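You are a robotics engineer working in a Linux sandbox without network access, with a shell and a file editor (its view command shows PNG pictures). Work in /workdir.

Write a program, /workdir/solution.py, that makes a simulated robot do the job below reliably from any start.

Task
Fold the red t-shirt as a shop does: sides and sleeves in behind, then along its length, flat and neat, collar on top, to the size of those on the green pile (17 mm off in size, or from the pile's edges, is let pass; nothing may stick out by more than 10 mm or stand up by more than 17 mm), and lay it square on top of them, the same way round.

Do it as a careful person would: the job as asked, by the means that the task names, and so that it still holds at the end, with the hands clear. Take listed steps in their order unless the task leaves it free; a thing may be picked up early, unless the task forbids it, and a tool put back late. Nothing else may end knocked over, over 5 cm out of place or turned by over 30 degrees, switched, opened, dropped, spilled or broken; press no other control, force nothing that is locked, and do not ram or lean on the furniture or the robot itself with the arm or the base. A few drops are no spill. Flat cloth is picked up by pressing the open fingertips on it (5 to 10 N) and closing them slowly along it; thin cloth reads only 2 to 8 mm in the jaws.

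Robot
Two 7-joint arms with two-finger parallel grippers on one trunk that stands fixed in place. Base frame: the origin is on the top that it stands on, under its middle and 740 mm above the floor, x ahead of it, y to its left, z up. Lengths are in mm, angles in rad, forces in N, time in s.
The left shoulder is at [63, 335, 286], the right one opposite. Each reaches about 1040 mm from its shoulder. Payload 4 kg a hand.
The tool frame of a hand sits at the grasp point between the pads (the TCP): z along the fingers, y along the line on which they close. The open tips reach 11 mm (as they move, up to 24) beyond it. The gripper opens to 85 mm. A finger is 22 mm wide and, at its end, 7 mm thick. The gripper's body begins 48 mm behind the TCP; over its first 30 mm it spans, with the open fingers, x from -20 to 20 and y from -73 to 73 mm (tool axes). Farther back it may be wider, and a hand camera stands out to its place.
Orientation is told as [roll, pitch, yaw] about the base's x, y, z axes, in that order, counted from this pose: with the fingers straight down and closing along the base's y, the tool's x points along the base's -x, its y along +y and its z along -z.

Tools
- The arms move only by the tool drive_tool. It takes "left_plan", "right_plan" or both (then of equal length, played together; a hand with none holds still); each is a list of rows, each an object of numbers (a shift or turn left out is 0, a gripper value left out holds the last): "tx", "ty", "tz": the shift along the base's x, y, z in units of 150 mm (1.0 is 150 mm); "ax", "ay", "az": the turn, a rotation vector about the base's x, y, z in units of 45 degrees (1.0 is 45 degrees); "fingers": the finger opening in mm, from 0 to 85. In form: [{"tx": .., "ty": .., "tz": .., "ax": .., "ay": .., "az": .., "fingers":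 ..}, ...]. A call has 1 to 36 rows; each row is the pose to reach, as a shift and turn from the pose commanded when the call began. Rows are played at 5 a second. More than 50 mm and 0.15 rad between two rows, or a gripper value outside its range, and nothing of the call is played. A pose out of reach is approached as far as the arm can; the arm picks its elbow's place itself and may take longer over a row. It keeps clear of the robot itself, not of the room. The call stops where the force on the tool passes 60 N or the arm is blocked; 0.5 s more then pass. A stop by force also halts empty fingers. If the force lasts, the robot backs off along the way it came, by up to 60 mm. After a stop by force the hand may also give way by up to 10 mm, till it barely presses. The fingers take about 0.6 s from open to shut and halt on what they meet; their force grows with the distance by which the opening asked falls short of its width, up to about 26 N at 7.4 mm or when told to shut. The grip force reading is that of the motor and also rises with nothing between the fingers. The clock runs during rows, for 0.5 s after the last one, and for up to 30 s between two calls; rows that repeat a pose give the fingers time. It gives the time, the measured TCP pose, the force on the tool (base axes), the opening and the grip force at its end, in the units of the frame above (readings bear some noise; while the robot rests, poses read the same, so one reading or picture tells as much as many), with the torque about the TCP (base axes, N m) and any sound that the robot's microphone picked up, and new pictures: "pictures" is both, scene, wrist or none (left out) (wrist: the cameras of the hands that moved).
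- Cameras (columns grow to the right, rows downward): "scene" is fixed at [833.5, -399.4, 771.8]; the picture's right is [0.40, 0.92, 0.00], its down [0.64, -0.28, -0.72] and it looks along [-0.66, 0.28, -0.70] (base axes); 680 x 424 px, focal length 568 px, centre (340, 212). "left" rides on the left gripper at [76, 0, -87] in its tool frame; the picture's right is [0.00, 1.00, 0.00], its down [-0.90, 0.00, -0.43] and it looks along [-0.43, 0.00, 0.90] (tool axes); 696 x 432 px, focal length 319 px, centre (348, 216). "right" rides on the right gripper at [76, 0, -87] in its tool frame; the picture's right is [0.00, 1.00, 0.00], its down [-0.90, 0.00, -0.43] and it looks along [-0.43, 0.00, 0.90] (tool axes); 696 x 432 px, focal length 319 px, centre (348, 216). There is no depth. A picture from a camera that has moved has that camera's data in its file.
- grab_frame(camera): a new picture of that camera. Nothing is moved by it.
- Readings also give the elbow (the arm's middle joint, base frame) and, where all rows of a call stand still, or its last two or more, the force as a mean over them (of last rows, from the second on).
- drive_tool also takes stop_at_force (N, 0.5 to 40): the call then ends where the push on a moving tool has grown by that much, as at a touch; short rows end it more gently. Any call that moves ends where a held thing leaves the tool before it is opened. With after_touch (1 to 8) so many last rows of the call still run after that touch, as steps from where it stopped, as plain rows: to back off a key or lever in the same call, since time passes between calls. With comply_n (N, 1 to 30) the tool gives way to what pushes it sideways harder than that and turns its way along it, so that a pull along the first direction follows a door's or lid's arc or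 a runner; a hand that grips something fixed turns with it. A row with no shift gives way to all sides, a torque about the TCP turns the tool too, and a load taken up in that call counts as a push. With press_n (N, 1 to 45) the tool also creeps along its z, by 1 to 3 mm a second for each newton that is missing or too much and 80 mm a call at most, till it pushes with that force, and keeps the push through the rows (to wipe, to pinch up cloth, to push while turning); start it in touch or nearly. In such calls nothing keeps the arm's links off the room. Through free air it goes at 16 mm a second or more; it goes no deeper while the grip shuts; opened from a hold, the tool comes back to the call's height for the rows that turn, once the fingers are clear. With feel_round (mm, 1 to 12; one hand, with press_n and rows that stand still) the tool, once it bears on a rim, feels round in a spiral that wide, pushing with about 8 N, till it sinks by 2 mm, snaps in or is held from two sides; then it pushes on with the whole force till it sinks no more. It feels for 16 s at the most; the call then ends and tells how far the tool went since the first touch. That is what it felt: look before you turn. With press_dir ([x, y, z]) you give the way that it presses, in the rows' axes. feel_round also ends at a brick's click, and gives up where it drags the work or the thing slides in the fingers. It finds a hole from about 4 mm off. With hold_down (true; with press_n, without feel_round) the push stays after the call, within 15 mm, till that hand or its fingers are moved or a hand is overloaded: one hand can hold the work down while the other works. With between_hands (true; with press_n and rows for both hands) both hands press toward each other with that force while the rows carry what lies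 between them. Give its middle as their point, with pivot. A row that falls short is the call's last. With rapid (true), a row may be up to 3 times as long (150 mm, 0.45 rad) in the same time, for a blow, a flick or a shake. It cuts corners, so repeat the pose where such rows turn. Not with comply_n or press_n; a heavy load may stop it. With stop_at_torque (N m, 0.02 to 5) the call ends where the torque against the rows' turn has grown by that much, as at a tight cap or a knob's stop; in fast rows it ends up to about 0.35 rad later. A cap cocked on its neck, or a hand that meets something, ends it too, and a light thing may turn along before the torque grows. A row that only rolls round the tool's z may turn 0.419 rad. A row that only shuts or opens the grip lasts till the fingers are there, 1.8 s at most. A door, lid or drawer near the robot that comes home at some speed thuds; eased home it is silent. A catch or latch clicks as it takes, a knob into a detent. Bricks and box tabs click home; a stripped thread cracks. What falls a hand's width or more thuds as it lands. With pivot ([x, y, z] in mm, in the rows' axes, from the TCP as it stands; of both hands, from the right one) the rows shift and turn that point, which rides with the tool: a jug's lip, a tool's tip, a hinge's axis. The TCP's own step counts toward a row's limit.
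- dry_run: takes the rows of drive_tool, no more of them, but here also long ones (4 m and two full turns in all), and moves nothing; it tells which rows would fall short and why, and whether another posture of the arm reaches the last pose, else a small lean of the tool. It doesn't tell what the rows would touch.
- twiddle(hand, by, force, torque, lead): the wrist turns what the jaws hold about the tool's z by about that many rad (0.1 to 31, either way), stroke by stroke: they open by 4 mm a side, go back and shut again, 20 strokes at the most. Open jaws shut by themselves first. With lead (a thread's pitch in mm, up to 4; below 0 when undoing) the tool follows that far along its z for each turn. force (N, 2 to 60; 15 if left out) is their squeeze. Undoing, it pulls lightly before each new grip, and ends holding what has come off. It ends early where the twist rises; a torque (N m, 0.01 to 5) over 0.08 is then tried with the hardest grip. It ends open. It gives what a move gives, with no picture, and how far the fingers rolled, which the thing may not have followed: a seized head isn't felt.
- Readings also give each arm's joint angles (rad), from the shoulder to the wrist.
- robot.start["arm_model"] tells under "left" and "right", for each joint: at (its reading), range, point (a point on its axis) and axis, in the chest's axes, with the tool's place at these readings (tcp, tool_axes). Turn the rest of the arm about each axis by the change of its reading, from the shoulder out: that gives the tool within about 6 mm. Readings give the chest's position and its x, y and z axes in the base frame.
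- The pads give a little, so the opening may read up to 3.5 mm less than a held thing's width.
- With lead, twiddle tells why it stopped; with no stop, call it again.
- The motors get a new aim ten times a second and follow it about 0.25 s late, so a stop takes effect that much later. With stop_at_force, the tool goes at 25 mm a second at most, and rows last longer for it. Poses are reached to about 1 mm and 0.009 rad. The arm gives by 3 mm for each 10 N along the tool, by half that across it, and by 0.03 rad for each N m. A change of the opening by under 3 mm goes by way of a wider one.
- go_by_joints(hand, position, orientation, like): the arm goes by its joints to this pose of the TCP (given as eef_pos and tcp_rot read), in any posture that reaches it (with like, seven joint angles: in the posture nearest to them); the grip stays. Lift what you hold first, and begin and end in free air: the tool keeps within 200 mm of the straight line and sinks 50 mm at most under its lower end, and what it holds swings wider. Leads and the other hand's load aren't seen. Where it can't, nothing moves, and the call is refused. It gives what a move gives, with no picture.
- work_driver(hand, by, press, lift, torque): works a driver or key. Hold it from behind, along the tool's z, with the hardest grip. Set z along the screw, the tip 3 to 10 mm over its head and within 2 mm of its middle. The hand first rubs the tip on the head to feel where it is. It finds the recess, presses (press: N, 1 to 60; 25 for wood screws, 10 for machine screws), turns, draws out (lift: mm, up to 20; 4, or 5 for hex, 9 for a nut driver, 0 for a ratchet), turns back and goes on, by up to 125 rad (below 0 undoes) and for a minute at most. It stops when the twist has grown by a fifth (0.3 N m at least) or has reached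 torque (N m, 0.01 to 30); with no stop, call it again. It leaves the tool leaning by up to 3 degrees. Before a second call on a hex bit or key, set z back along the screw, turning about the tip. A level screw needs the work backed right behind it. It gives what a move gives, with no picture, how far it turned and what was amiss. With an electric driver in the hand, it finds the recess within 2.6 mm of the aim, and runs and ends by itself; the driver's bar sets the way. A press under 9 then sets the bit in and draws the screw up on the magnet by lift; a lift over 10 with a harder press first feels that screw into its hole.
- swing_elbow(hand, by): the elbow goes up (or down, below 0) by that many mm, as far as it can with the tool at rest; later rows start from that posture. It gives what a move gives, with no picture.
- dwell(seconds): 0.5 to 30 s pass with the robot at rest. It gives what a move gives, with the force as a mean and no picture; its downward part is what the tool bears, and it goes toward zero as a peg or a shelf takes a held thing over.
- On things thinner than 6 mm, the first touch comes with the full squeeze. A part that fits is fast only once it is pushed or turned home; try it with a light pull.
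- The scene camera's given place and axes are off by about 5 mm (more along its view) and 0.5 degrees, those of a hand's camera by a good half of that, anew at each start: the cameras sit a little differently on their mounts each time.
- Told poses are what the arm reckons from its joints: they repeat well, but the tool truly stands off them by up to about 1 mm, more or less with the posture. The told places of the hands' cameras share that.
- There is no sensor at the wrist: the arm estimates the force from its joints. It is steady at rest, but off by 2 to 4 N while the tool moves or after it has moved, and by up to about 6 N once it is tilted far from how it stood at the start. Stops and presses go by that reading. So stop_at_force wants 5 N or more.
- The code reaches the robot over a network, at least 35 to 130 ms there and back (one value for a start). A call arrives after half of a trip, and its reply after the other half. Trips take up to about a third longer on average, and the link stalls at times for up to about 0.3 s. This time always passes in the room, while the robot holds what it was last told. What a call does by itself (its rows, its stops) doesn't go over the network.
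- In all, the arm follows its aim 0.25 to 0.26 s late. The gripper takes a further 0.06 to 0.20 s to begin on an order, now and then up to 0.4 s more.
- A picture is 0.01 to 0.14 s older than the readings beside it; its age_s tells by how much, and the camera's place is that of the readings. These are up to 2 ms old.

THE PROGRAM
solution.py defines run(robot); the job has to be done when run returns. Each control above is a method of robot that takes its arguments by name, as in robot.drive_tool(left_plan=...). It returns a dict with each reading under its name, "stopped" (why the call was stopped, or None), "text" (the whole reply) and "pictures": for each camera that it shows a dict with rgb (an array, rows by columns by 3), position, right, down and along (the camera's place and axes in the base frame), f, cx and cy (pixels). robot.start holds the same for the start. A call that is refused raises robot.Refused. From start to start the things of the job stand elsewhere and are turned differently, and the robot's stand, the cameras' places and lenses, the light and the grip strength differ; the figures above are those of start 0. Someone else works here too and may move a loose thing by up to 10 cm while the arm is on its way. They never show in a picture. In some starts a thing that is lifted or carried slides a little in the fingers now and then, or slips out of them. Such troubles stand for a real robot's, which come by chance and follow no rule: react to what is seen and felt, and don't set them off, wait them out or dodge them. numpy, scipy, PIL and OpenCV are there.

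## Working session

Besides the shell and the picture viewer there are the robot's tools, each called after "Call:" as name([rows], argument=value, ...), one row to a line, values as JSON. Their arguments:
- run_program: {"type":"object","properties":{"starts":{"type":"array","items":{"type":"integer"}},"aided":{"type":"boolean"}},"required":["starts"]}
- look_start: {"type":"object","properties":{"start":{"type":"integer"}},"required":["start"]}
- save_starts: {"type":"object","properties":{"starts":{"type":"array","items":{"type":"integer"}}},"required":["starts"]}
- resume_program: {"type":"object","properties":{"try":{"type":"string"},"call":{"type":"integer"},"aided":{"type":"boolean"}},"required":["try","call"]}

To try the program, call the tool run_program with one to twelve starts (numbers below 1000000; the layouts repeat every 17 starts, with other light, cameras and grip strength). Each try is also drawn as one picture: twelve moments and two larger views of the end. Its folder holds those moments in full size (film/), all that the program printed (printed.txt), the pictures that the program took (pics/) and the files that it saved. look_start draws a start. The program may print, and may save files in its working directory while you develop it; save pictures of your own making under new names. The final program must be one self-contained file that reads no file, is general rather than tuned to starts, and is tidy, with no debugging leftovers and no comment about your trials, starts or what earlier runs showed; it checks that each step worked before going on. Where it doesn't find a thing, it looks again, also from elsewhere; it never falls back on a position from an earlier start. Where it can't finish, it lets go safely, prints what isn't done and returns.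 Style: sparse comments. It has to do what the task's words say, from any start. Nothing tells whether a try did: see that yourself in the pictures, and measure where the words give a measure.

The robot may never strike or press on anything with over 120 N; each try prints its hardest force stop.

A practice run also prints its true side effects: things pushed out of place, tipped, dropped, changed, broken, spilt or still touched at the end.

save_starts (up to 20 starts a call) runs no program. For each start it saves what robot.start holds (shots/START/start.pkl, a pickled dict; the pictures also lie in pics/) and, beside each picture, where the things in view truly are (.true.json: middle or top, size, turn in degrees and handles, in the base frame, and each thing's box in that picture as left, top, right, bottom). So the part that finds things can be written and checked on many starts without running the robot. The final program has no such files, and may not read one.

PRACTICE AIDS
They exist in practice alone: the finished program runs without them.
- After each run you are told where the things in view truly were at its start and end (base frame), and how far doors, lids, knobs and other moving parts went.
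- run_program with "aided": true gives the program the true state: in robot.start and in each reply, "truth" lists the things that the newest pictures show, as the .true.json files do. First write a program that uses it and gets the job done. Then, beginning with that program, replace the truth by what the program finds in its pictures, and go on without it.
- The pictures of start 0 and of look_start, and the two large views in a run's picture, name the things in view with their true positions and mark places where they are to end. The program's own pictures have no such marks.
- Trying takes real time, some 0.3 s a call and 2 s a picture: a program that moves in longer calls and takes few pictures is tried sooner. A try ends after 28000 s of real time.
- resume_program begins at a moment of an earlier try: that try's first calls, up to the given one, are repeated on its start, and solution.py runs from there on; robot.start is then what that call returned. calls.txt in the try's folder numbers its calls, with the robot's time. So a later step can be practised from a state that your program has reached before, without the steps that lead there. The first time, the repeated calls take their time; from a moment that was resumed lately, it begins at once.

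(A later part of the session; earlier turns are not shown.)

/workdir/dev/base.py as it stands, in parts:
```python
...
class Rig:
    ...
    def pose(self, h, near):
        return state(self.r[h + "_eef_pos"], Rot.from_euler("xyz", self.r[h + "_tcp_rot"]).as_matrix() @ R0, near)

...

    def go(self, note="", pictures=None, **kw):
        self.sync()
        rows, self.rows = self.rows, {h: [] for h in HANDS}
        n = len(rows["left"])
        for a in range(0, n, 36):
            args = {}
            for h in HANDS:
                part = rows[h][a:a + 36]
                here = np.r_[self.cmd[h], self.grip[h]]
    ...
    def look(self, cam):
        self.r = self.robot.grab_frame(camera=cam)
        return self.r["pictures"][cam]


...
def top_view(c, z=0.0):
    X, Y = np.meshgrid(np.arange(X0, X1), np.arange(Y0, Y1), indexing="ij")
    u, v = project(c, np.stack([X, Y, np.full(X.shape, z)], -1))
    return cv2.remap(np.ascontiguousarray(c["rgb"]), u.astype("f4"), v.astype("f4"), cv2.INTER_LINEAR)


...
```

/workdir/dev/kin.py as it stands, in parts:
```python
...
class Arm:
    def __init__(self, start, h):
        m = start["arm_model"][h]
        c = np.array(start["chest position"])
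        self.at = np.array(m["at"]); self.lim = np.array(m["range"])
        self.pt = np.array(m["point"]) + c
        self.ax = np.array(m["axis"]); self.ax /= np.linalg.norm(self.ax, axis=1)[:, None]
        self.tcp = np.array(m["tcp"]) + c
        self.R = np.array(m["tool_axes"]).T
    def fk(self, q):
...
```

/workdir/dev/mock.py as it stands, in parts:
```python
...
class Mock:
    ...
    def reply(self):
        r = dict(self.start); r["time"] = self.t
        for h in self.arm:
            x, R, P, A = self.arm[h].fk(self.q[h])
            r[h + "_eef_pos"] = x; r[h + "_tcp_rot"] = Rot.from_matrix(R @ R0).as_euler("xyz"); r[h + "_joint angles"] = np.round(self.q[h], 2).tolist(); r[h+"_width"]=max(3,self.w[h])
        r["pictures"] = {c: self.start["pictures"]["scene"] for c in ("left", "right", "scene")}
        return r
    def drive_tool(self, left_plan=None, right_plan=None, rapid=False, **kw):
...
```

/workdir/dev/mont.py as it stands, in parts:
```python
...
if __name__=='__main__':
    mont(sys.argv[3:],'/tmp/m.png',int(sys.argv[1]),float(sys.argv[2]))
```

```bash
cd /workdir; grep -E "^\[|^     r " runs/006_start1/log.txt | paste - - | sed 's/real.*wall ........//' | cut -c1-190; grep -vE "truth|_ft_|chest|_force|_width|tcp_rot|eef_pos" runs/006_start2/log.txt | cut -c1-600 | tail -50
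```

```text
[start] t 0.0 	     r [ 544.8 -436.2  264.6    0.     0.1    0. ] F [0.0, 0.0, 0.0] w 85.1 0.0 [0.309, 0.583, 0.911, 1.391, -0.459, 1.386, -2.538]
[view] t 5.2 	     r [ 329.6 -199.4  400.5  180.    25.1   -0.1] F [-0.3, -2.2, 1.6] w 85.1 0.1 [1.044, -0.311, 0.185, 1.897, 0.403, 1.276, -0.925]
[a] t 7.2 	     r [ 400.  -330.7  199.7  179.8   -0.2    0.1] F [-0.2, -0.7, 1.5] w 85.1 0.0 [0.628, 0.251, 0.778, 2.018, -0.216, 0.958, 0.258]
[pure roll] t 9.1 	     r [ 399.9 -330.   200.3  270.2    0.2   -0.2] F [-0.9, -1.3, 2.5] w 85.1 0.1 [-0.305, 0.23, -0.367, 1.993, 0.108, 0.932, 1.457]
[slow roll] t 11.8 	     r [ 399.7 -330.   199.9  180.     0.1    0.1] F [0.5, -0.1, 1.7] w 85.1 0.1 [-0.082, 0.213, -0.093, 2.0, 0.023, 0.929, -0.024]
[shut empty] t 13.4 	     r [ 399.8 -330.   199.9  180.     0.1    0.1] F [0.0, -0.3, 2.0] w 0.0 29.8 [-0.082, 0.213, -0.093, 2.0, 0.023, 0.929, -0.023]
[shut empty again] t 14.2 	     r [ 399.8 -330.   199.9  180.     0.1    0.1] F [-0.1, -0.2, 1.6] w 0.0 30.0 [-0.082, 0.213, -0.093, 2.0, 0.023, 0.929, -0.023]
[open] t 15.3 	     r [ 399.8 -330.   199.9  180.     0.1    0.1] F [0.0, -0.3, 1.7] w 40.0 0.0 [-0.082, 0.213, -0.093, 2.0, 0.023, 0.929, -0.023]
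[over] t 16.7 	     r [ 400.  -329.5   32.1  179.9    0.     0. ] F [-0.7, -2.3, 3.2] w 59.9 0.0 [-0.038, 0.586, -0.047, 2.206, 0.075, 0.351, -0.073]
[w60 z26] t 17.5 	     r [ 399.6 -329.4   25.7  179.9    0.1   -0. ] F [-0.6, -1.2, 4.1] w 59.9 0.1 [-0.035, 0.602, -0.044, 2.213, 0.077, 0.326, -0.077]
[w60 z24] t 18.2 	     r [ 400.2 -329.5   24.4  179.9    0.2   -0. ] F [-1.6, -2.6, 3.2] w 59.9 0.0 [-0.035, 0.607, -0.044, 2.211, 0.077, 0.321, -0.077]
[w60 z23] t 19.0 	     r [ 400.  -329.4   23.1  179.9    0.1   -0. ] F [0.7, -2.2, 4.0] w 59.9 0.1 [-0.033, 0.611, -0.042, 2.213, 0.077, 0.318, -0.077]
[w60 z22] t 19.8 	     r [ 400.1 -329.5   21.9  179.9    0.2   -0. ] F [-0.5, -1.6, 2.0] w 59.9 0.2 [-0.033, 0.613, -0.042, 2.213, 0.077, 0.314, -0.077]
[w60 z21] t 20.6 	     r [ 399.9 -329.5   21.   179.9    0.1   -0. ] F [-0.6, -1.7, 2.7] w 59.9 0.0 [-0.033, 0.616, -0.042, 2.213, 0.077, 0.311, -0.077]
[w60 z20] t 21.3 	     r [ 399.7 -329.6   19.8  179.9    0.1   -0. ] F [-1.0, -1.7, 2.6] w 59.9 0.0 [-0.033, 0.62, -0.04, 2.215, 0.077, 0.307, -0.077]
[w60 z19] t 22.1 	     r [ 400.  -329.7   19.   179.9    0.1   -0. ] F [-0.5, -0.8, 3.4] w 59.9 0.0 [-0.031, 0.621, -0.04, 2.215, 0.079, 0.304, -0.077]
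[w60 z18] t 22.9 	     r [ 400.  -329.7   19.   179.9    0.1   -0. ] F [-1.1, -0.8, 5.6] w 59.9 0.0 [-0.031, 0.621, -0.04, 2.215, 0.079, 0.304, -0.077]
[over] t 24.1 	     r [ 400.4 -329.7   32.   179.9    0.     0. ] F [-0.3, -0.8, 0.7] w 40.0 0.0 [-0.037, 0.586, -0.045, 2.204, 0.075, 0.351, -0.075]
[w40 z26] t 24.9 	     r [ 400.6 -329.8   26.2  179.9    0.     0. ] F [-0.9, -1.7, 1.5] w 40.0 0.1 [-0.035, 0.604, -0.044, 2.206, 0.075, 0.333, -0.075]
[w40 z24] t 25.7 	     r [ 400.1 -329.7   24.   179.9    0.     0. ] F [0.2, -0.4, 2.1] w 40.0 0.1 [-0.033, 0.609, -0.042, 2.208, 0.077, 0.326, -0.075]
[w40 z23] t 26.4 	     r [ 400.3 -329.8   22.6  179.9    0.     0. ] F [-0.6, 0.9, 1.8] w 40.0 0.0 [-0.033, 0.613, -0.042, 2.21, 0.077, 0.321, -0.077]
[w40 z22] t 27.2 	     r [ 400.8 -329.8   22.3  179.9    0.1   -0. ] F [0.3, -0.2, 3.1] w 40.0 0.0 [-0.033, 0.613, -0.042, 2.21, 0.077, 0.319, -0.077]
[w40 z21] t 28.0 	     r [ 400.7 -329.8   22.3  179.9    0.1   -0. ] F [1.3, -1.0, 6.8] w 40.0 0.1 [-0.033, 0.613, -0.042, 2.21, 0.077, 0.318, -0.077]
[w40 z20] t 28.8 	     r [ 400.7 -329.8   22.3  179.9    0.1   -0. ] F [1.5, -1.0, 6.8] w 40.0 0.3 [-0.033, 0.613, -0.042, 2.21, 0.077, 0.318, -0.077]
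[w40 z19] t 29.5 	     r [ 400.7 -329.8   22.3  179.9    0.1   -0. ] F [0.4, -0.7, 9.1] w 40.0 0.3 [-0.033, 0.613, -0.042, 2.21, 0.077, 0.318, -0.077]
[w40 z18] t 30.3 	     r [ 400.7 -329.7   22.3  179.9    0.1   -0. ] F [0.0, -0.6, 12.1] w 40.0 0.8 [-0.031, 0.613, -0.04, 2.21, 0.077, 0.318, -0.077]
[over] t 31.6 	     r [ 400.  -330.    31.5  179.9   -0.1    0. ] F [-0.9, -1.2, 0.1] w 25.6 0.0 [-0.038, 0.588, -0.047, 2.204, 0.075, 0.353, -0.072]
[w25 z26] t 32.3 	     r [ 400.2 -330.    25.8  179.9   -0.1    0. ] F [-0.1, -1.7, 2.1] w 25.6 0.0 [-0.037, 0.604, -0.044, 2.206, 0.075, 0.335, -0.073]
[w25 z24] t 33.1 	     r [ 400.  -330.3   23.9  179.9   -0.1    0. ] F [-1.9, -2.8, 2.7] w 25.6 0.0 [-0.037, 0.609, -0.042, 2.208, 0.077, 0.328, -0.073]
[w25 z23] t 33.9 	     r [ 400.4 -330.3   23.8  179.9    0.     0. ] F [-1.7, -2.4, 5.0] w 25.6 0.0 [-0.035, 0.609, -0.042, 2.208, 0.077, 0.326, -0.073]
[w25 z22] t 34.6 	     r [ 400.4 -330.3   23.8  179.9    0.     0. ] F [-2.4, -2.0, 8.3] w 25.6 0.1 [-0.035, 0.609, -0.042, 2.208, 0.077, 0.326, -0.073]
[w25 z21] t 35.4 	     r [ 400.4 -330.3   23.8  179.9    0.     0. ] F [-2.5, -2.0, 10.9] w 25.6 0.0 [-0.035, 0.609, -0.042, 2.208, 0.077, 0.326, -0.073]
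[w25 z20] t 36.2 	     r [ 400.4 -330.3   23.8  179.9    0.     0. ] F [-3.0, -1.9, 13.1] w 25.6 0.1 [-0.035, 0.609, -0.042, 2.208, 0.077, 0.326, -0.073]
[w25 z19] t 37.0 	     r [ 400.4 -330.2   23.7  179.9    0.     0. ] F [-3.7, -2.3, 15.4] w 25.6 0.6 [-0.035, 0.609, -0.042, 2.208, 0.077, 0.326, -0.073]
[over] t 38.2 	     r [ 400.3 -329.9   31.8  179.9    0.     0. ] F [-2.2, -1.4, 0.5] w 0.0 31.7 [-0.038, 0.586, -0.045, 2.204, 0.075, 0.351, -0.072]
[w0 z26] t 39.0 	     r [ 399.9 -329.8   25.7  179.9    0.     0. ] F [-0.2, 0.0, 3.4] w 0.0 31.7 [-0.035, 0.604, -0.042, 2.21, 0.075, 0.33, -0.073]
[w0 z24] t 39.8 	     r [ 400.2 -329.9   24.5  179.9    0.     0. ] F [0.0, 0.1, 1.7] w 0.0 31.8 [-0.035, 0.607, -0.042, 2.21, 0.075, 0.326, -0.073]
[w0 z23] t 40.5 	     r [ 400.5 -329.8   24.   179.9    0.     0. ] F [0.0, -1.3, 4.1] w 0.0 32.0 [-0.035, 0.609, -0.042, 2.21, 0.075, 0.325, -0.073]
[w0 z22] t 41.3 	     r [ 400.5 -329.8   24.   179.9    0.     0. ] F [-1.1, -1.3, 8.1] w 0.0 30.8 [-0.033, 0.609, -0.042, 2.208, 0.075, 0.325, -0.073]
[w0 z21] t 42.1 	     r [ 400.5 -329.8   24.   179.9    0.     0. ] F [-1.5, -1.2, 10.5] w 0.0 31.5 [-0.033, 0.609, -0.042, 2.208, 0.075, 0.325, -0.073]
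[w0 z20] t 42.9 	     r [ 400.5 -329.8   24.   179.9    0.     0. ] F [-1.9, -0.9, 12.6] w 0.0 31.6 [-0.033, 0.609, -0.042, 2.21, 0.075, 0.325, -0.073]
[w0 z19] t 43.6 	     r [ 400.5 -329.8   24.   179.9    0.     0. ] F [-2.5, -1.0, 15.1] w 0.0 30.9 [-0.033, 0.609, -0.042, 2.208, 0.075, 0.325, -0.073]
[up] t 45.0 	     r [ 400.2 -329.8  200.   180.     0.1    0. ] F [-1.7, -0.8, 2.7] w 40.3 0.0 [-0.077, 0.213, -0.087, 1.998, 0.023, 0.929, -0.023]
[shut with creep] t 47.4 	     r [ 400.1 -329.6  201.8  180.     0.     0. ] F [-0.9, -2.6, 0.8] w 0.0 32.8 [-0.077, 0.211, -0.087, 1.993, 0.021, 0.937, -0.021]
left hand out of reach, approached as far as the arm can: row 1
right_joint angles: [1.023, -0.3, 0.291, 1.899, 0.372, 1.244, -1.066]
right_elbow: [1.1, -436.9, 688.1]
the left upper arm leant on something, up to 51 N
hardest press of base, trunk or arm so far: 62 N
stops so far: 2
stopped (left hand): the arm was blocked (upper arm on something outside); the commanded pose is now the measured one
[swing up] t 7.1 real 8 wall 19:17:05
     l [342.7 151.6 366.4 164.4  22.    2.1] F [-2.1, 0.1, 0.1] w 85.0 0.0 [1.244, -0.157, 0.333, 1.874, 0.398, 1.227, -0.737]
     r [ 347.7 -219.9  391.1  164.8   23.    -0.2] F [-1.3, -1.7, 0.0] w 85.0 0.1 [1.023, -0.3, 0.291, 1.899, 0.372, 1.244, -1.066]
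time: 7.1
left_joint angles: [1.244, -0.157, 0.333, 1.874, 0.398, 1.227, -0.737]
left_elbow: [45.0, 392.2, 701.9]
left hand out of reach, approached as far as the arm can: row 1
right_joint angles: [1.023, -0.3, 0.291, 1.899, 0.372, 1.244, -1.066]
right_elbow: [0.9, -437.9, 688.1]
the left upper arm leant on something, up to 5 N
hardest press of base, trunk or arm so far: 62 N
stops so far: 2
[joints] t 12.3 real 11 wall 19:17:08
     l [400.4   0.5 199.8  90.    0.   -0.1] F [-0.6, -1.3, 1.1] w 85.0 0.0 [0.745, 0.487, -0.031, 1.576, 0.016, 1.077, 0.791]
     r [ 347.6 -219.9  391.1  164.8   23.    -0.2] F [-1.0, -1.1, -0.9] w 85.0 0.0 [1.023, -0.3, 0.291, 1.899, 0.372, 1.244, -1.066]
time: 12.3
left_joint angles: [0.745, 0.487, -0.031, 1.576, 0.016, 1.077, 0.791]
left_elbow: [208.2, 200.1, 658.0]
right_joint angles: [1.023, -0.3, 0.291, 1.899, 0.372, 1.244, -1.066]
right_elbow: [0.9, -437.9, 688.1]
the left upper arm leant on something, up to 5 N
hardest press of base, trunk or arm so far: 62 N
stops so far: 2
[joints] t 14.5 real 14 wall 19:17:10
     l [400.5   0.2 199.4  90.   -0.1   0.1] F [-1.2, -0.9, -1.0] w 85.0 0.0 [0.387, 0.567, -0.604, 1.559, 0.344, 1.126, 0.504]
     r [ 347.7 -219.9  391.2  164.8   23.    -0.2] F [-1.3, -1.0, -0.1] w 85.0 0.0 [1.023, -0.3, 0.291, 1.899, 0.372, 1.244, -1.066]
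time: 14.5
left_joint angles: [0.387, 0.567, -0.604, 1.559, 0.344, 1.126, 0.504]
left_elbow: [269.0, 252.1, 643.2]
right_joint angles: [1.023, -0.3, 0.291, 1.899, 0.372, 1.244, -1.066]
right_elbow: [0.9, -437.9, 688.1]
hardest press of base, trunk or arm so far: 62 N
stops so far: 2
[joints] t 19.9 real 18 wall 19:17:14
     l [400.5   0.2 199.5  90.   -0.    0.1] F [-0.6, -0.4, -0.1] w 85.0 0.1 [0.387, 0.567, -0.602, 1.559, 0.344, 1.126, 0.504]
     r [ 199.5 -420.   120.     0.2  -17.1   -0.3] F [0.4, 1.3, 0.4] w 85.0 0.0 [0.086, 0.258, 0.552, 2.431, 0.005, 0.754, -2.676]
time: 19.9
left_joint angles: [0.387, 0.567, -0.602, 1.559, 0.344, 1.126, 0.504]
left_elbow: [269.0, 252.1, 643.2]
right_joint angles: [0.086, 0.258, 0.552, 2.431, 0.005, 0.754, -2.676]
right_elbow: [171.0, -326.9, 692.0]
hardest press of base, trunk or arm so far: 62 N
stops so far: 2
```

```bash
cd /workdir; grep -l "leant\|OFF" runs/006*/log.txt; tail -3 runs/006_start2/log.txt | python3 -c "
import sys
for l in sys.stdin:
    print(l[:900]); print()
"; python3 - <<'EOF'
import json,numpy as np,cv2,glob,sys
sys.path.insert(0,'dev')
from base import *
def load(f):
    d=json.load(open(f+'.json')); d={k:np.array(v) for k,v in d.items()}; d['rgb']=cv2.imread(f+'.png'); return d
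ims=[]
for s in [1, 2, 3, 4, 5, 6, 8, 9, 10, 11, 13, 14]:
    fs=sorted(glob.glob(f'runs/006_start{s}/pics/00[1-9]_left.png'))
    if not fs: continue
    a=top_view(load(fs[0][:-4])); b=top_view(load(fs[0][:-4].replace('left','right')))
    im=b.copy(); im[:,620:]=a[:,620:]
    for x in range(0,620,100): cv2.line(im,(0,x),(1080,x),(255,255,0),1)
    for y in range(20,1080,100): cv2.line(im,(y,0),(y,620),(255,255,0),1)
    cv2.putText(im,str(s),(10,40),0,1.3,(0,255,255),2)
    ims.append(cv2.resize(im,None,fx=.55,fy=.55,interpolation=cv2.INTER_AREA))
while len(ims)%3: ims.append(ims[0]*0)
cv2.imwrite('/tmp/m.png',np.vstack([np.hstack(ims[i:i+3]) for i in range(0,len(ims),3)]))
EOF
```

```text
runs/006_start10/log.txt
runs/006_start2/log.txt
runs/006_start3/log.txt
runs/006_start4/log.txt
runs/006_start5/log.txt
runs/006_start6/log.txt
{'stopped': None, 'text': 'left hand would fall short: row 1 (row 1: joint 4 at its end (1 is at the shoulder); short by 81.0 mm and 0.0 rad; no clear posture reaches the last pose from here; it does with the tool turned by [-0.367, -0.367, 0.0] rad about the base axes)', 'left hand would fall short': 'row 1 (row 1: joint 4 at its end (1 is at the shoulder); short by 81.0 mm and 0.0 rad; no clear posture reaches the last pose from here; it does with the tool turned by [-0.367, -0.367, 0.0] rad about the base axes)', 'truth': [{'name': 'red t-shirt', 'centre': [228.0, -146.0, 26.0], 'corners': [[343.0, -166.0, 5.0], [279.0, -60.0, 31.0], [117.0, -69.0, 7.0], [209.0, -259.0, 8.0]], 'top_z': 73.0, 'own_corners': [[209.0, -142.0, 1.0], [251.0, -194.0, 1.0], [277.0, -227.0, 5.0], [152.0, -82.0, 1.0]], 'lies_open': 0.24, 'neck': [244.0, -260.0, 1.0]}, {'name': 'battery cover', 'centre': [147.0

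{'stopped': None, 'text': 'left hand would fall short: row 1 (row 1: the arm would meet the other arm; short by 86.0 mm and 0.0 rad; no clear posture reaches the last pose from here; it does with the tool turned by [-0.367, -0.367, 0.0] rad about the base axes)', 'left hand would fall short': 'row 1 (row 1: the arm would meet the other arm; short by 86.0 mm and 0.0 rad; no clear posture reaches the last pose from here; it does with the tool turned by [-0.367, -0.367, 0.0] rad about the base axes)', 'truth': [{'name': 'red t-shirt', 'centre': [228.0, -146.0, 26.0], 'corners': [[343.0, -166.0, 5.0], [279.0, -60.0, 31.0], [117.0, -69.0, 7.0], [209.0, -259.0, 8.0]], 'top_z': 73.0, 'own_corners': [[209.0, -142.0, 1.0], [251.0, -194.0, 1.0], [277.0, -227.0, 5.0], [152.0, -82.0, 1.0]], 'lies_open': 0.24, 'neck': [244.0, -260.0, 1.0]}, {'name': 'battery cover', 'centre': [147.0, -550.0, 16.0], '

{'stopped': None, 'text': "left hand would fall short: row 1 (row 1: the arm would meet the robot's body; short by 26.0 mm and 0.0 rad; no clear posture reaches the last pose from here; it does with the tool turned by [-0.192, -0.192, 0.0] rad about the base axes)", 'left hand would fall short': "row 1 (row 1: the arm would meet the robot's body; short by 26.0 mm and 0.0 rad; no clear posture reaches the last pose from here; it does with the tool turned by [-0.192, -0.192, 0.0] rad about the base axes)", 'truth': [{'name': 'red t-shirt', 'centre': [228.0, -146.0, 26.0], 'corners': [[343.0, -166.0, 5.0], [279.0, -60.0, 31.0], [117.0, -69.0, 7.0], [209.0, -259.0, 8.0]], 'top_z': 73.0, 'own_corners': [[209.0, -142.0, 1.0], [251.0, -194.0, 1.0], [277.0, -227.0, 5.0], [152.0, -82.0, 1.0]], 'lies_open': 0.24, 'neck': [244.0, -260.0, 1.0]}, {'name': 'battery cover', 'centre': [147.0, -550.0, 16
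```

View /tmp/m.png

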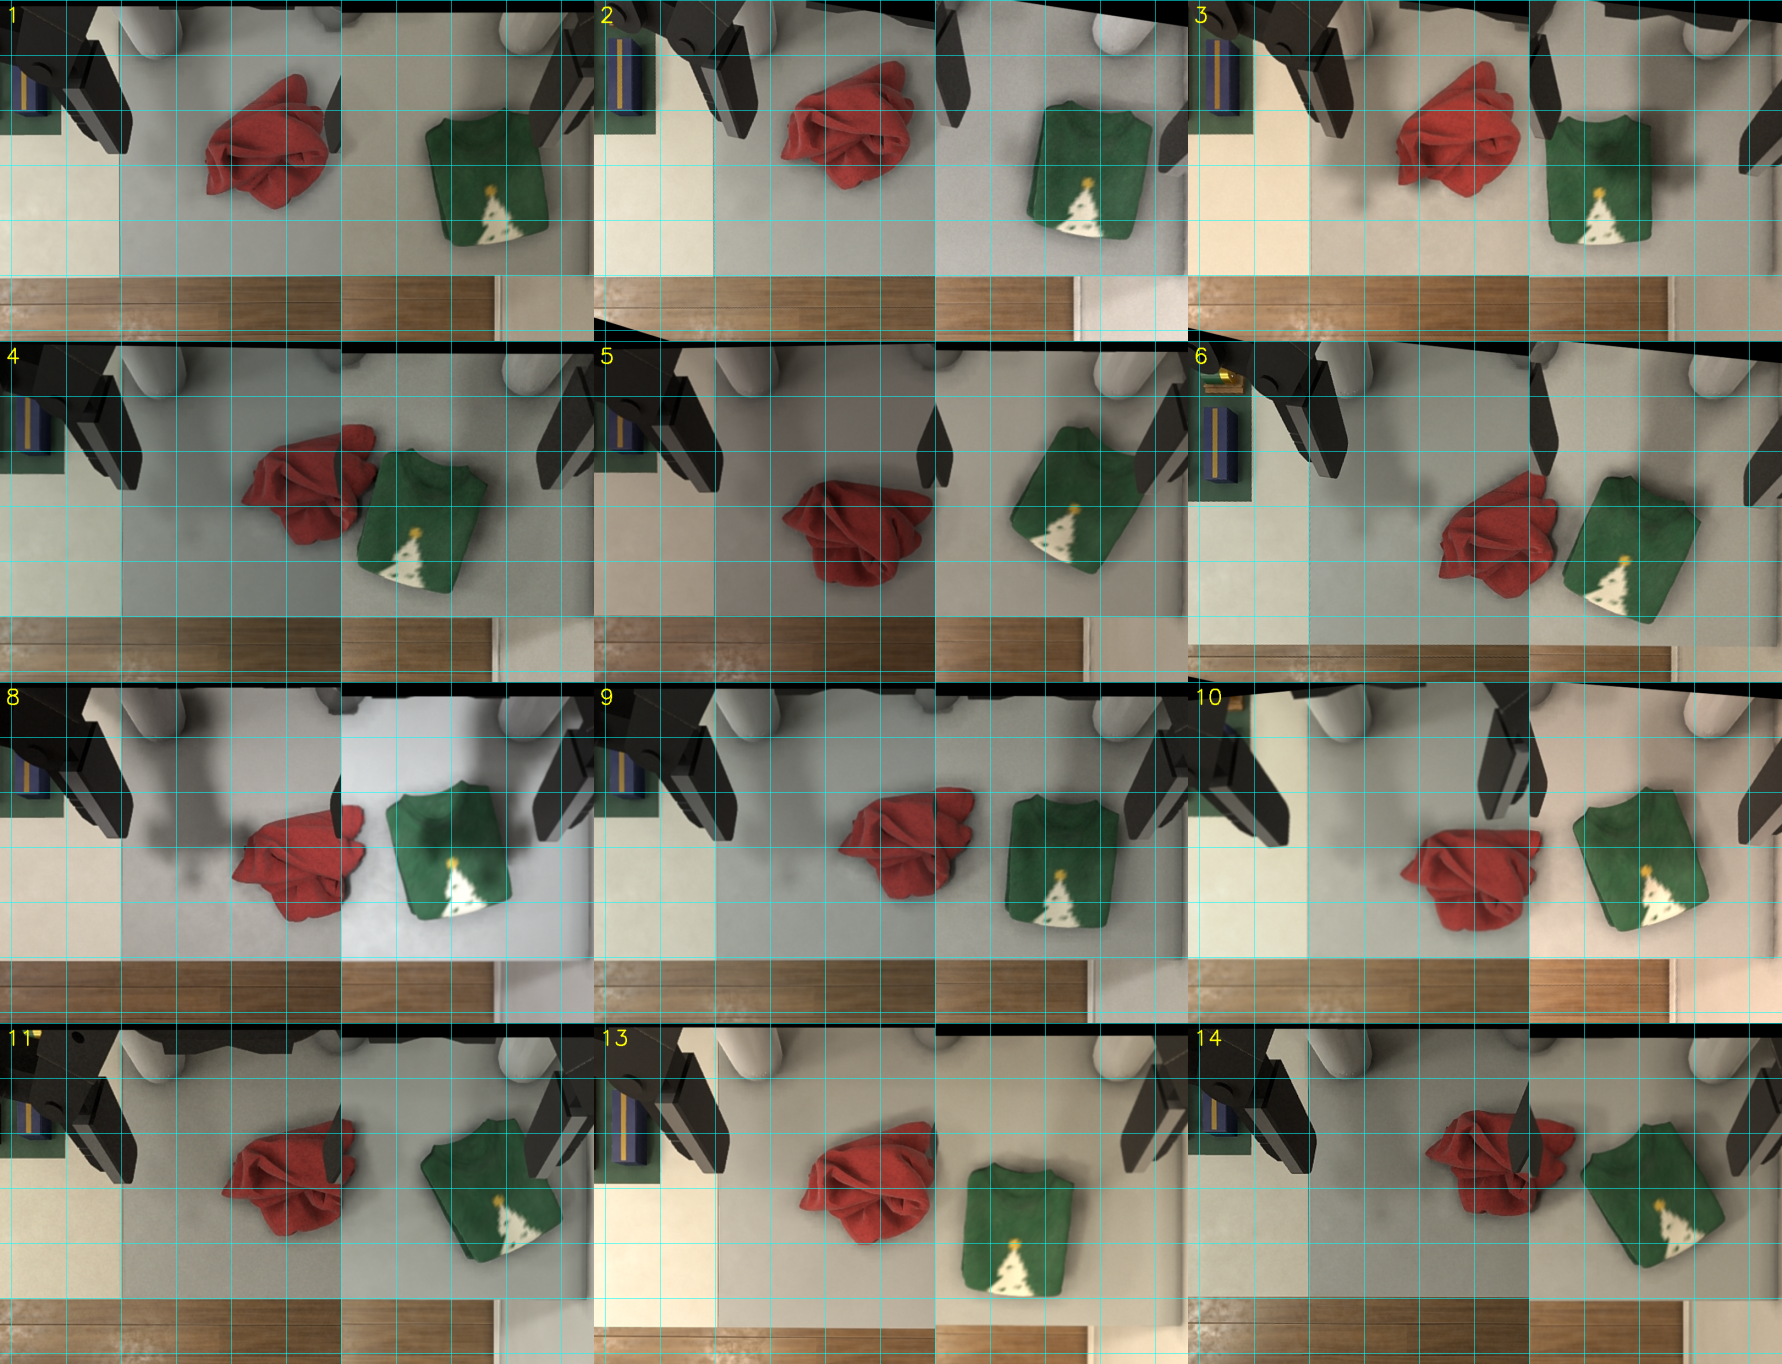

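```bash
cd /workdir; cat > dev/p1_motion.py <<'EOF'
"""Spreads a crumpled t-shirt, folds it as a shop does and lays it on the pile."""
import itertools

import cv2
import numpy as np
from scipy import ndimage, optimize
from scipy.spatial.transform import Rotation

HANDS = ("left", "right")
DOWN = np.diag([-1.0, 1.0, -1.0])
TIP = 24.0                          # shut fingertips beyond the TCP
ROOM_LEFT, ROOM_BACK = 440.0, -190.0  # the arms stay inside these planes
STEP, TURN = 47.0, 8.0              # mm and degrees in one row
CLEAR = 130.0                       # fingertip height for free travel


class Trouble(Exception):
    """A step did not work; the job goes on from a fresh look."""


# ---------------------------------------------------------------- geometry

def unit(deg):
    return np.array([np.cos(np.radians(deg)), np.sin(np.radians(deg))])


def heading(v):
    return np.degrees(np.arctan2(v[1], v[0]))


def nearest(deg, to, period=360.0):
    return to + (deg - to + period / 2) % period - period / 2


def norm(v):
    return np.linalg.norm(v, axis=-1)


def spin(axis, rad):
    x, y, z = axis
    k = np.array([[0, -z, y], [z, 0, -x], [-y, x, 0]])
    return np.eye(3) + np.sin(rad) * k + (1 - np.cos(rad)) * k @ k


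def pose(xy, z, yaw, lean=(0.0, 0.0), width=0.0):
    """Fingertip point, yaw, lean (degrees, the way the fingers point) and opening."""
    return np.array([xy[0], xy[1], z, yaw, lean[0], lean[1], width], float)


def tilt(lean):
    size = norm(lean)
    return spin(np.array([lean[1], -lean[0], 0]) / size, np.radians(size)) if size > 1e-9 else np.eye(3)


def tool(p):
    axes = tilt(p[4:6]) @ spin((0, 0, 1), np.radians(p[3])) @ DOWN
    return p[:3] - TIP * axes[:, 2], axes


def changed(p, xy=None, z=None, yaw=None, lean=None, width=None):
    p = p.copy()
    for where, value in ((slice(0, 2), xy), (2, z), (3, yaw), (slice(4, 6), lean), (6, width)):
        if value is not None:
            p[where] = value
    return p


def rows_through(start, marks):
    """Rows for the hands from `start` through marks, each {hand: pose} with an optional "rows" or "step"."""
    rows = {h: [] for h in start}
    last = dict(start)
    for mark in marks:
        goal = {h: mark.get(h, last[h]) for h in start}
        n = mark.get("rows", 1)
        for h in start:
            shift = norm(tool(goal[h])[0] - tool(last[h])[0])
            n = max(n, shift / mark.get("step", STEP), norm(goal[h][3:6] - last[h][3:6]) / TURN)
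        n = int(np.ceil(n - 1e-6))
        for h in start:
            rows[h] += [last[h] + (goal[h] - last[h]) * (i + 1) / n for i in range(n)]
        last = goal
    return rows


# ---------------------------------------------------------------- arms

class Arm:
    """Kinematics and a ball model of one arm."""
    LINKS = ((0, 1, (0.25, 0.5, 0.75), 52), (0, 1, (1.0,), 70), (1, 2, (0.25, 0.5, 0.75), 52), (1, 2, (1.0,), 58),
             (2, 3, (0.18, 0.36, 0.54, 0.7), 47))
    ON_TOOL = np.array([[68, 0, -90, 27], [52, 0, -160, 44], [-48, 0, -95, 27], [0, 30, -45, 28], [0, -30, -45, 28], [0, 0, 0, 22]], float)

    def __init__(self, start, hand):
        model = start["arm_model"][hand]
        chest = np.array(start["chest position"])
        self.at, self.limit = np.array(model["at"]), np.array(model["range"])
        self.points = np.array(model["point"]) + chest
        self.axes = np.array(model["axis"]) / norm(np.array(model["axis"]))[:, None]
        self.tcp, self.tool_axes = np.array(model["tcp"]) + chest, np.array(model["tool_axes"]).T
        tcp, self.upright, points, axes = self.forward(np.zeros(7))
        self.sign = np.sign(axes[:, 1] + axes[:, 2])
        self.shoulder = np.r_[points[0, :2], points[1, 2]]
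        self.upper, self.fore, self.hand = np.diff([points[1, 2], points[3, 2], points[5, 2], tcp[2]])

    def forward(self, q):
        turn, shift, points, axes = np.eye(3), np.zeros(3), [], []
        for point, axis, angle in zip(self.points, self.axes, q - self.at):
            points.append(turn @ point + shift)
            axes.append(turn @ axis)
            turn = turn @ spin(axis, angle)
            shift = points[-1] - turn @ point
        return turn @ self.tcp + shift, turn @ self.tool_axes, np.array(points), np.array(axes)

    def solve(self, q, p):
        """The least joint motion from q to pose p, as the arm itself moves; None if it falls short."""
        goal, goal_axes = tool(p)
        for _ in range(14):
            tcp, frame, points, axes = self.forward(q)
            d = goal_axes @ frame.T
            miss = np.r_[(goal - tcp) / 300, (d - d.T)[(2, 0, 1), (1, 2, 0)] / 2]
            if np.abs(miss).max() < 3e-3:
                return q
            jac = np.vstack([np.cross(axes, tcp - points).T / 300, axes.T])
            move = jac.T @ np.linalg.solve(jac @ jac.T + 1e-3 * np.eye(6), miss)
            q = q + move * min(1, 0.3 / np.abs(move).max())
        return None

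    def posture(self, p, swivel):
        """Joint angles at pose p with the elbow `swivel` degrees off its highest place."""
        tcp, frame = tool(p)
        reach = tcp - self.hand * frame[:, 2] - self.shoulder
        far = norm(reach)
        along = (far ** 2 + self.upper ** 2 - self.fore ** 2) / (2 * far)
        if abs(along) >= self.upper:
            return None
        reach /= far
        up = np.array([0, 0, 1]) - reach[2] * reach
        up = spin(reach, np.radians(swivel)) @ up / norm(up)
        elbow = along * reach + np.sqrt(self.upper ** 2 - along ** 2) * up
        u, v = elbow / self.upper, (far * reach - elbow) / self.fore
        hinge = np.cross(u, v) / norm(np.cross(u, v))

        def joints(m):
            a, b, c = np.arctan2(m[1, 2], m[0, 2]), np.arccos(np.clip(m[2, 2], -1, 1)), np.arctan2(m[2, 1], -m[2, 0])
            return np.array([a, b, c]), np.array([a - np.pi * np.sign(a), -b, c - np.pi * np.sign(c)])

        first = min(joints(np.c_[np.cross(hinge, u), hinge, u]), key=lambda j: abs(j[0]) + abs(j[2]))
        last = min(joints(np.c_[np.cross(hinge, v), hinge, v].T @ frame @ self.upright.T), key=lambda j: abs(j[0]))
        return self.solve(self.sign * np.r_[first, np.arccos(u @ v), last], p)

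    def balls(self, q):
        tcp, frame, points, _ = self.forward(q)
        knots = (points[1], points[3], points[5], tcp)
        balls = [np.r_[knots[a] + t * (knots[b] - knots[a]), r] for a, b, ts, r in self.LINKS for t in ts]
        return np.vstack([balls, np.c_[tcp + self.ON_TOOL[:, :3] @ frame.T, self.ON_TOOL[:, 3]]])

    def column(self):
        return np.array([[*self.shoulder[:2], z, r] for z, r in ((20, 48), (80, 48), (140, 48), (200, 52), (280, 66))])

    def slack(self, q):
        """Room left in the joints, in mm-like units."""
        return 300 * (np.minimum(q - self.limit[:, 0], self.limit[:, 1] - q).min() - 0.05)


def gap(a, b):
    """Least distance between two sets of balls, row by row."""
    return (norm(a[..., :, None, :3] - b[..., None, :, :3]) - a[..., :, None, 3] - b[..., None, :, 3]).min()


class Rig:
    """Both arms: plans postures that keep clear of the room and of each other, and plays rows."""

    def __init__(self, robot):
        self.robot, self.reply = robot, robot.start
        self.arm = {h: Arm(robot.start, h) for h in HANDS}
        mast = [[0, 0, 40, 55], [-60, 0, 70, 45]] + [[0, 0, z, 22] for z in range(100, 1000, 40)]
        self.trunk = np.vstack([mast] + [a.column() for a in self.arm.values()])
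        self.pose = {h: self.measured(h) for h in HANDS}

    def joints(self, hand):
        return np.array(self.reply[hand + "_joint angles"], float)

    def width(self, hand):
        return self.reply[hand + "_width"]

    def measured(self, hand, like=None):
        frame = Rotation.from_euler("xyz", self.reply[hand + "_tcp_rot"]).as_matrix() @ DOWN
        lean = np.degrees(np.arccos(np.clip(-frame[2, 2], -1, 1))) * unit(heading(frame[:, 2]))
        yaw = heading((tilt(lean).T @ frame @ DOWN)[:, 0])
        tip = np.array(self.reply[hand + "_eef_pos"]) + TIP * frame[:, 2]
        if like is None:
            return pose(tip, tip[2], yaw, lean, min(85, self.width(hand)))
        return pose(tip, tip[2], nearest(yaw, like[3]), lean, like[6])

    def reachable(self, hand, p, along=None):
        """p, leant as little as needed (only along that heading, if given) to bring the wrist within reach."""
        arm = self.arm[hand]
        out = p[:2] - arm.shoulder[:2]
        way = out / norm(out) if along is None else unit(along)
        for extra in sorted(range(-46, 47, 2), key=abs):
            q = changed(p, lean=p[4:6] + extra * way)
            tcp, frame = tool(q)
            wrist = tcp - arm.hand * frame[:, 2] - arm.shoulder
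            if 272 < norm(wrist) < 700 and wrist[:2] @ out > 0:
                return q
        return p

    def room(self, hand, qs):
        """Balls along a run of postures, and the least clearance to joint ends, walls and trunk."""
        arm = self.arm[hand]
        balls = np.array([arm.balls(q) for q in qs])
        return balls, min(min(arm.slack(q) for q in qs) + 10, gap(balls[:, 2:], self.trunk[None]),
                          (ROOM_LEFT - balls[:, 1:, 1] - balls[:, 1:, 3]).min(), (balls[..., 0] - balls[..., 3] - ROOM_BACK).min())

    def follow(self, hand, q, rows):
        qs = []
        for p in rows:
            q = self.arm[hand].solve(q, p)
            if q is None:
                return None
            qs.append(q)
        return qs

    def choose(self, options, fixed=()):
        """For each hand one of its runs of rows (all equally long) and a first posture, with the most clearance.

        Hands in `fixed` keep their present posture. Returns the clearance and {hand: (index of the run, posture)}.
        """
        found = {}
        for hand, runs in options.items():
            found[hand] = []
            for i, rows in enumerate(runs):
                for swivel in (0,) if hand in fixed else (0, -18, 18, -36, 36, -55, 55):
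                    q = self.joints(hand) if hand in fixed else self.arm[hand].posture(rows[0], swivel)
                    qs = None if q is None else self.follow(hand, q, rows[::2] + rows[-1:])
                    if qs:
                        balls, clear = self.room(hand, qs)
                        cost = 0.12 * abs(swivel) + 1.5 * np.abs(q - self.joints(hand)).max() + 4 * i
                        found[hand].append((clear, cost, i, q, balls))
            found[hand] = sorted(found[hand], key=lambda f: f[1] - min(f[0], 40))[:8]
        best = (-1e9, -1e9, None)
        for combo in itertools.product(*found.values()):
            clear = min(f[0] for f in combo)
            if len(combo) == 2:
                clear = min(clear, gap(combo[0][4], combo[1][4]))
            score = min(clear, 12) * 5 + min(clear, 40) - sum(f[1] for f in combo)
            if score > best[0]:
                best = (score, clear, {h: f[2:4] for h, f in zip(found, combo)})
        return best[1:]

    def play(self, rows, pictures=None, exact=True):
        """Plays rows; raises Trouble where the robot stops or falls short."""
        count = len(next(iter(rows.values())))
        for first in range(0, count, 36):
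            call = {}
            for hand in rows:
                tcp0, frame0 = tool(self.pose[hand])
                plan = []
                for i, p in enumerate(rows[hand][first:first + 36]):
                    tcp, frame = tool(p)
                    shift = (tcp - tcp0) / 150
                    turn = Rotation.from_matrix(frame @ frame0.T).as_rotvec() / (np.pi / 4)
                    plan.append(dict(zip(("tx", "ty", "tz", "ax", "ay", "az", "fingers"), map(float, np.r_[shift, turn, np.clip(p[6], 0, 85)]))))
                call[hand + "_plan"] = plan
                self.pose[hand] = p.copy()
            if pictures and first + 36 >= count:
                call["pictures"] = pictures
            self.reply = self.robot.drive_tool(**call)
            self.settle(rows)
        return self.reply

    def settle(self, hands):
        short = False
        for hand in hands:
            now = self.measured(hand, self.pose[hand])
            off = norm(now[:3] - self.pose[hand][:3]) > 14 or norm(now[3:6] - self.pose[hand][3:6]) > 5
            if off or self.reply["stopped"]:
                self.pose[hand], short = now, True
        if short:
            raise Trouble("a move fell short: %s" % self.reply["stopped"])

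    def move(self, *marks, pictures=None):
        hands = [h for h in HANDS if any(h in m for m in marks)]
        return self.play(rows_through({h: self.pose[h] for h in hands}, marks), pictures)

    def swing_clearance(self, hand, q0, q1, other):
        qs = [q0 + (q1 - q0) * t for t in np.linspace(0, 1, 11)]
        balls, clear = self.room(hand, qs[1:])
        low = (balls[:, -1, 2] - 90).min()
        return min(clear, low, gap(balls, other[None]))

    def travel(self, goals):
        """Takes empty hands by their joints to {hand: (pose, posture)}, in an order and by ways that are clear."""
        low = {h: self.reachable(h, changed(self.pose[h], z=CLEAR)) for h in goals if self.pose[h][2] < CLEAR - 15}
        if low:
            self.move(low)
        now = {h: self.joints(h) for h in HANDS}
        plans = []
        for order in itertools.permutations(goals):
            for via in itertools.chain(*(itertools.combinations(order, n) for n in range(len(order) + 1))):
                legs = [(h, *self.rest(h)) for h in via] + [(h, *goals[h]) for h in order]
                q, clear = dict(now), 25.0
                for hand, _, to in legs:
                    other = other_hand(hand)
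                    clear = min(clear, self.swing_clearance(hand, q[hand], to, self.arm[other].balls(q[other])))
                    q[hand] = to
                plans.append((min(clear, 5) * 10 + clear - 25 * len(via), legs))
                if clear > 5 and not via:
                    break
        for hand, p, q in max(plans, key=lambda plan: plan[0])[1]:
            self.swing(hand, p, q)

    def swing(self, hand, p, q):
        if np.abs(q - self.joints(hand)).max() > 0.03:
            tcp, frame = tool(p)
            try:
                self.reply = self.robot.go_by_joints(hand=hand, position=tcp.tolist(), like=q.tolist(),
                                                     orientation=Rotation.from_matrix(frame @ DOWN).as_euler("xyz").tolist())
            except self.robot.Refused as why:
                raise Trouble("no way for the %s arm: %s" % (hand, why))
            self.pose[hand] = changed(p, width=self.pose[hand][6])
            self.settle([hand])
        else:
            self.pose[hand][3] = nearest(self.pose[hand][3], p[3])

    def rest(self, hand):
        """A pose and posture out of the other arm's way."""
        p = pose((520, 190), 300, 150) if hand == "left" else pose((440, -500), 280, 180)
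        return p, self.arm[hand].posture(p, 0)


def other_hand(hand):
    return HANDS[hand == "left"]
EOF
cd dev; python3 - <<'EOF'
import pickle, time
from p1_motion import *
np.set_printoptions(precision=2, suppress=True, linewidth=200)
class R: start=pickle.load(open('/workdir/shots/7/start.pkl','rb'))
g=Rig(R)
for h in HANDS:
    a=g.arm[h]; print(a.sign,a.shoulder,a.upper,a.fore,a.hand, g.pose[h])
    p,q=g.rest(h); print(q, g.room(h,[q])[1])
    t=time.time()
    for sw in (-36,0,36):
        q=a.posture(pose((400,0),100,120),sw); print(sw,q,a.forward(q)[2][3])
    print(time.time()-t)
for p in (pose((310,-200),540,180,(25,0)),pose((310,-200),500,180,(25,0))):
  for sw in (-36,0,36):
    q=g.arm['right'].posture(p,sw); print(q, g.room('right',[q])[1])
EOF
```

```text
[-1.  1.  1.  1.  1.  1.  1.] [ 59.9 330.  285.7] 420.8177142238961 314.35393223304095 309.501093889563 [540.35  56.05 282.6    0.    -0.11  -0.11  85.  ]
[ 0.29  0.41  0.    1.28 -0.    1.45  0.23] 77.23845930188833
-36 [ 0.23  0.79 -0.92  1.66  0.71  1.06 -0.33] [350.85 271.34 584.16]
0 [0.77 0.59 0.   1.68 0.   0.87 0.28] [231.6  171.79 635.84]
36 [ 1.34  0.75  0.95  1.71 -0.69  1.06  0.88] [132.78  49.78 591.22]
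0.004826068878173828
[ 1.  1. -1.  1. -1.  1. -1.] [  59.9 -330.   285.7] 420.7953237358859 314.3040022458131 309.5006060993071 [ 501.52 -457.15  247.3    -0.11    0.06   -0.11   85.  ]
[-0.42  0.27  0.    1.55 -0.    1.32  0.42] 203.14328333915034
-36 [ 1.34  0.75  0.95  1.71 -0.69  1.06 -1.21] [132.76 -49.88 591.29]
0 [ 0.77  0.59  0.    1.68  0.    0.87 -1.82] [ 231.19 -171.44  635.87]
36 [ 0.23  0.79 -0.92  1.66  0.71  1.06 -2.42] [ 350.84 -271.5   584.19]
0.004167318344116211
[-0.23 -0.34 -0.52  1.32 -0.04  1.7  -0.32] 39.37988016128804
[ 0.87 -0.26 -0.    1.33  0.34  1.76 -0.76] 78.42094106020804
[ 1.97 -0.37  0.51  1.34  0.68  1.98 -1.16] 14.095361749413952
[-0.2  -0.38 -0.5   1.48 -0.05  1.58 -0.32] 21.403476965511146
[ 0.87 -0.3  -0.    1.5   0.33  1.65 -0.8 ] 104.92820829824424
[ 1.93 -0.41  0.49  1.51  0.66  1.88 -1.23] 44.170477158369266
```

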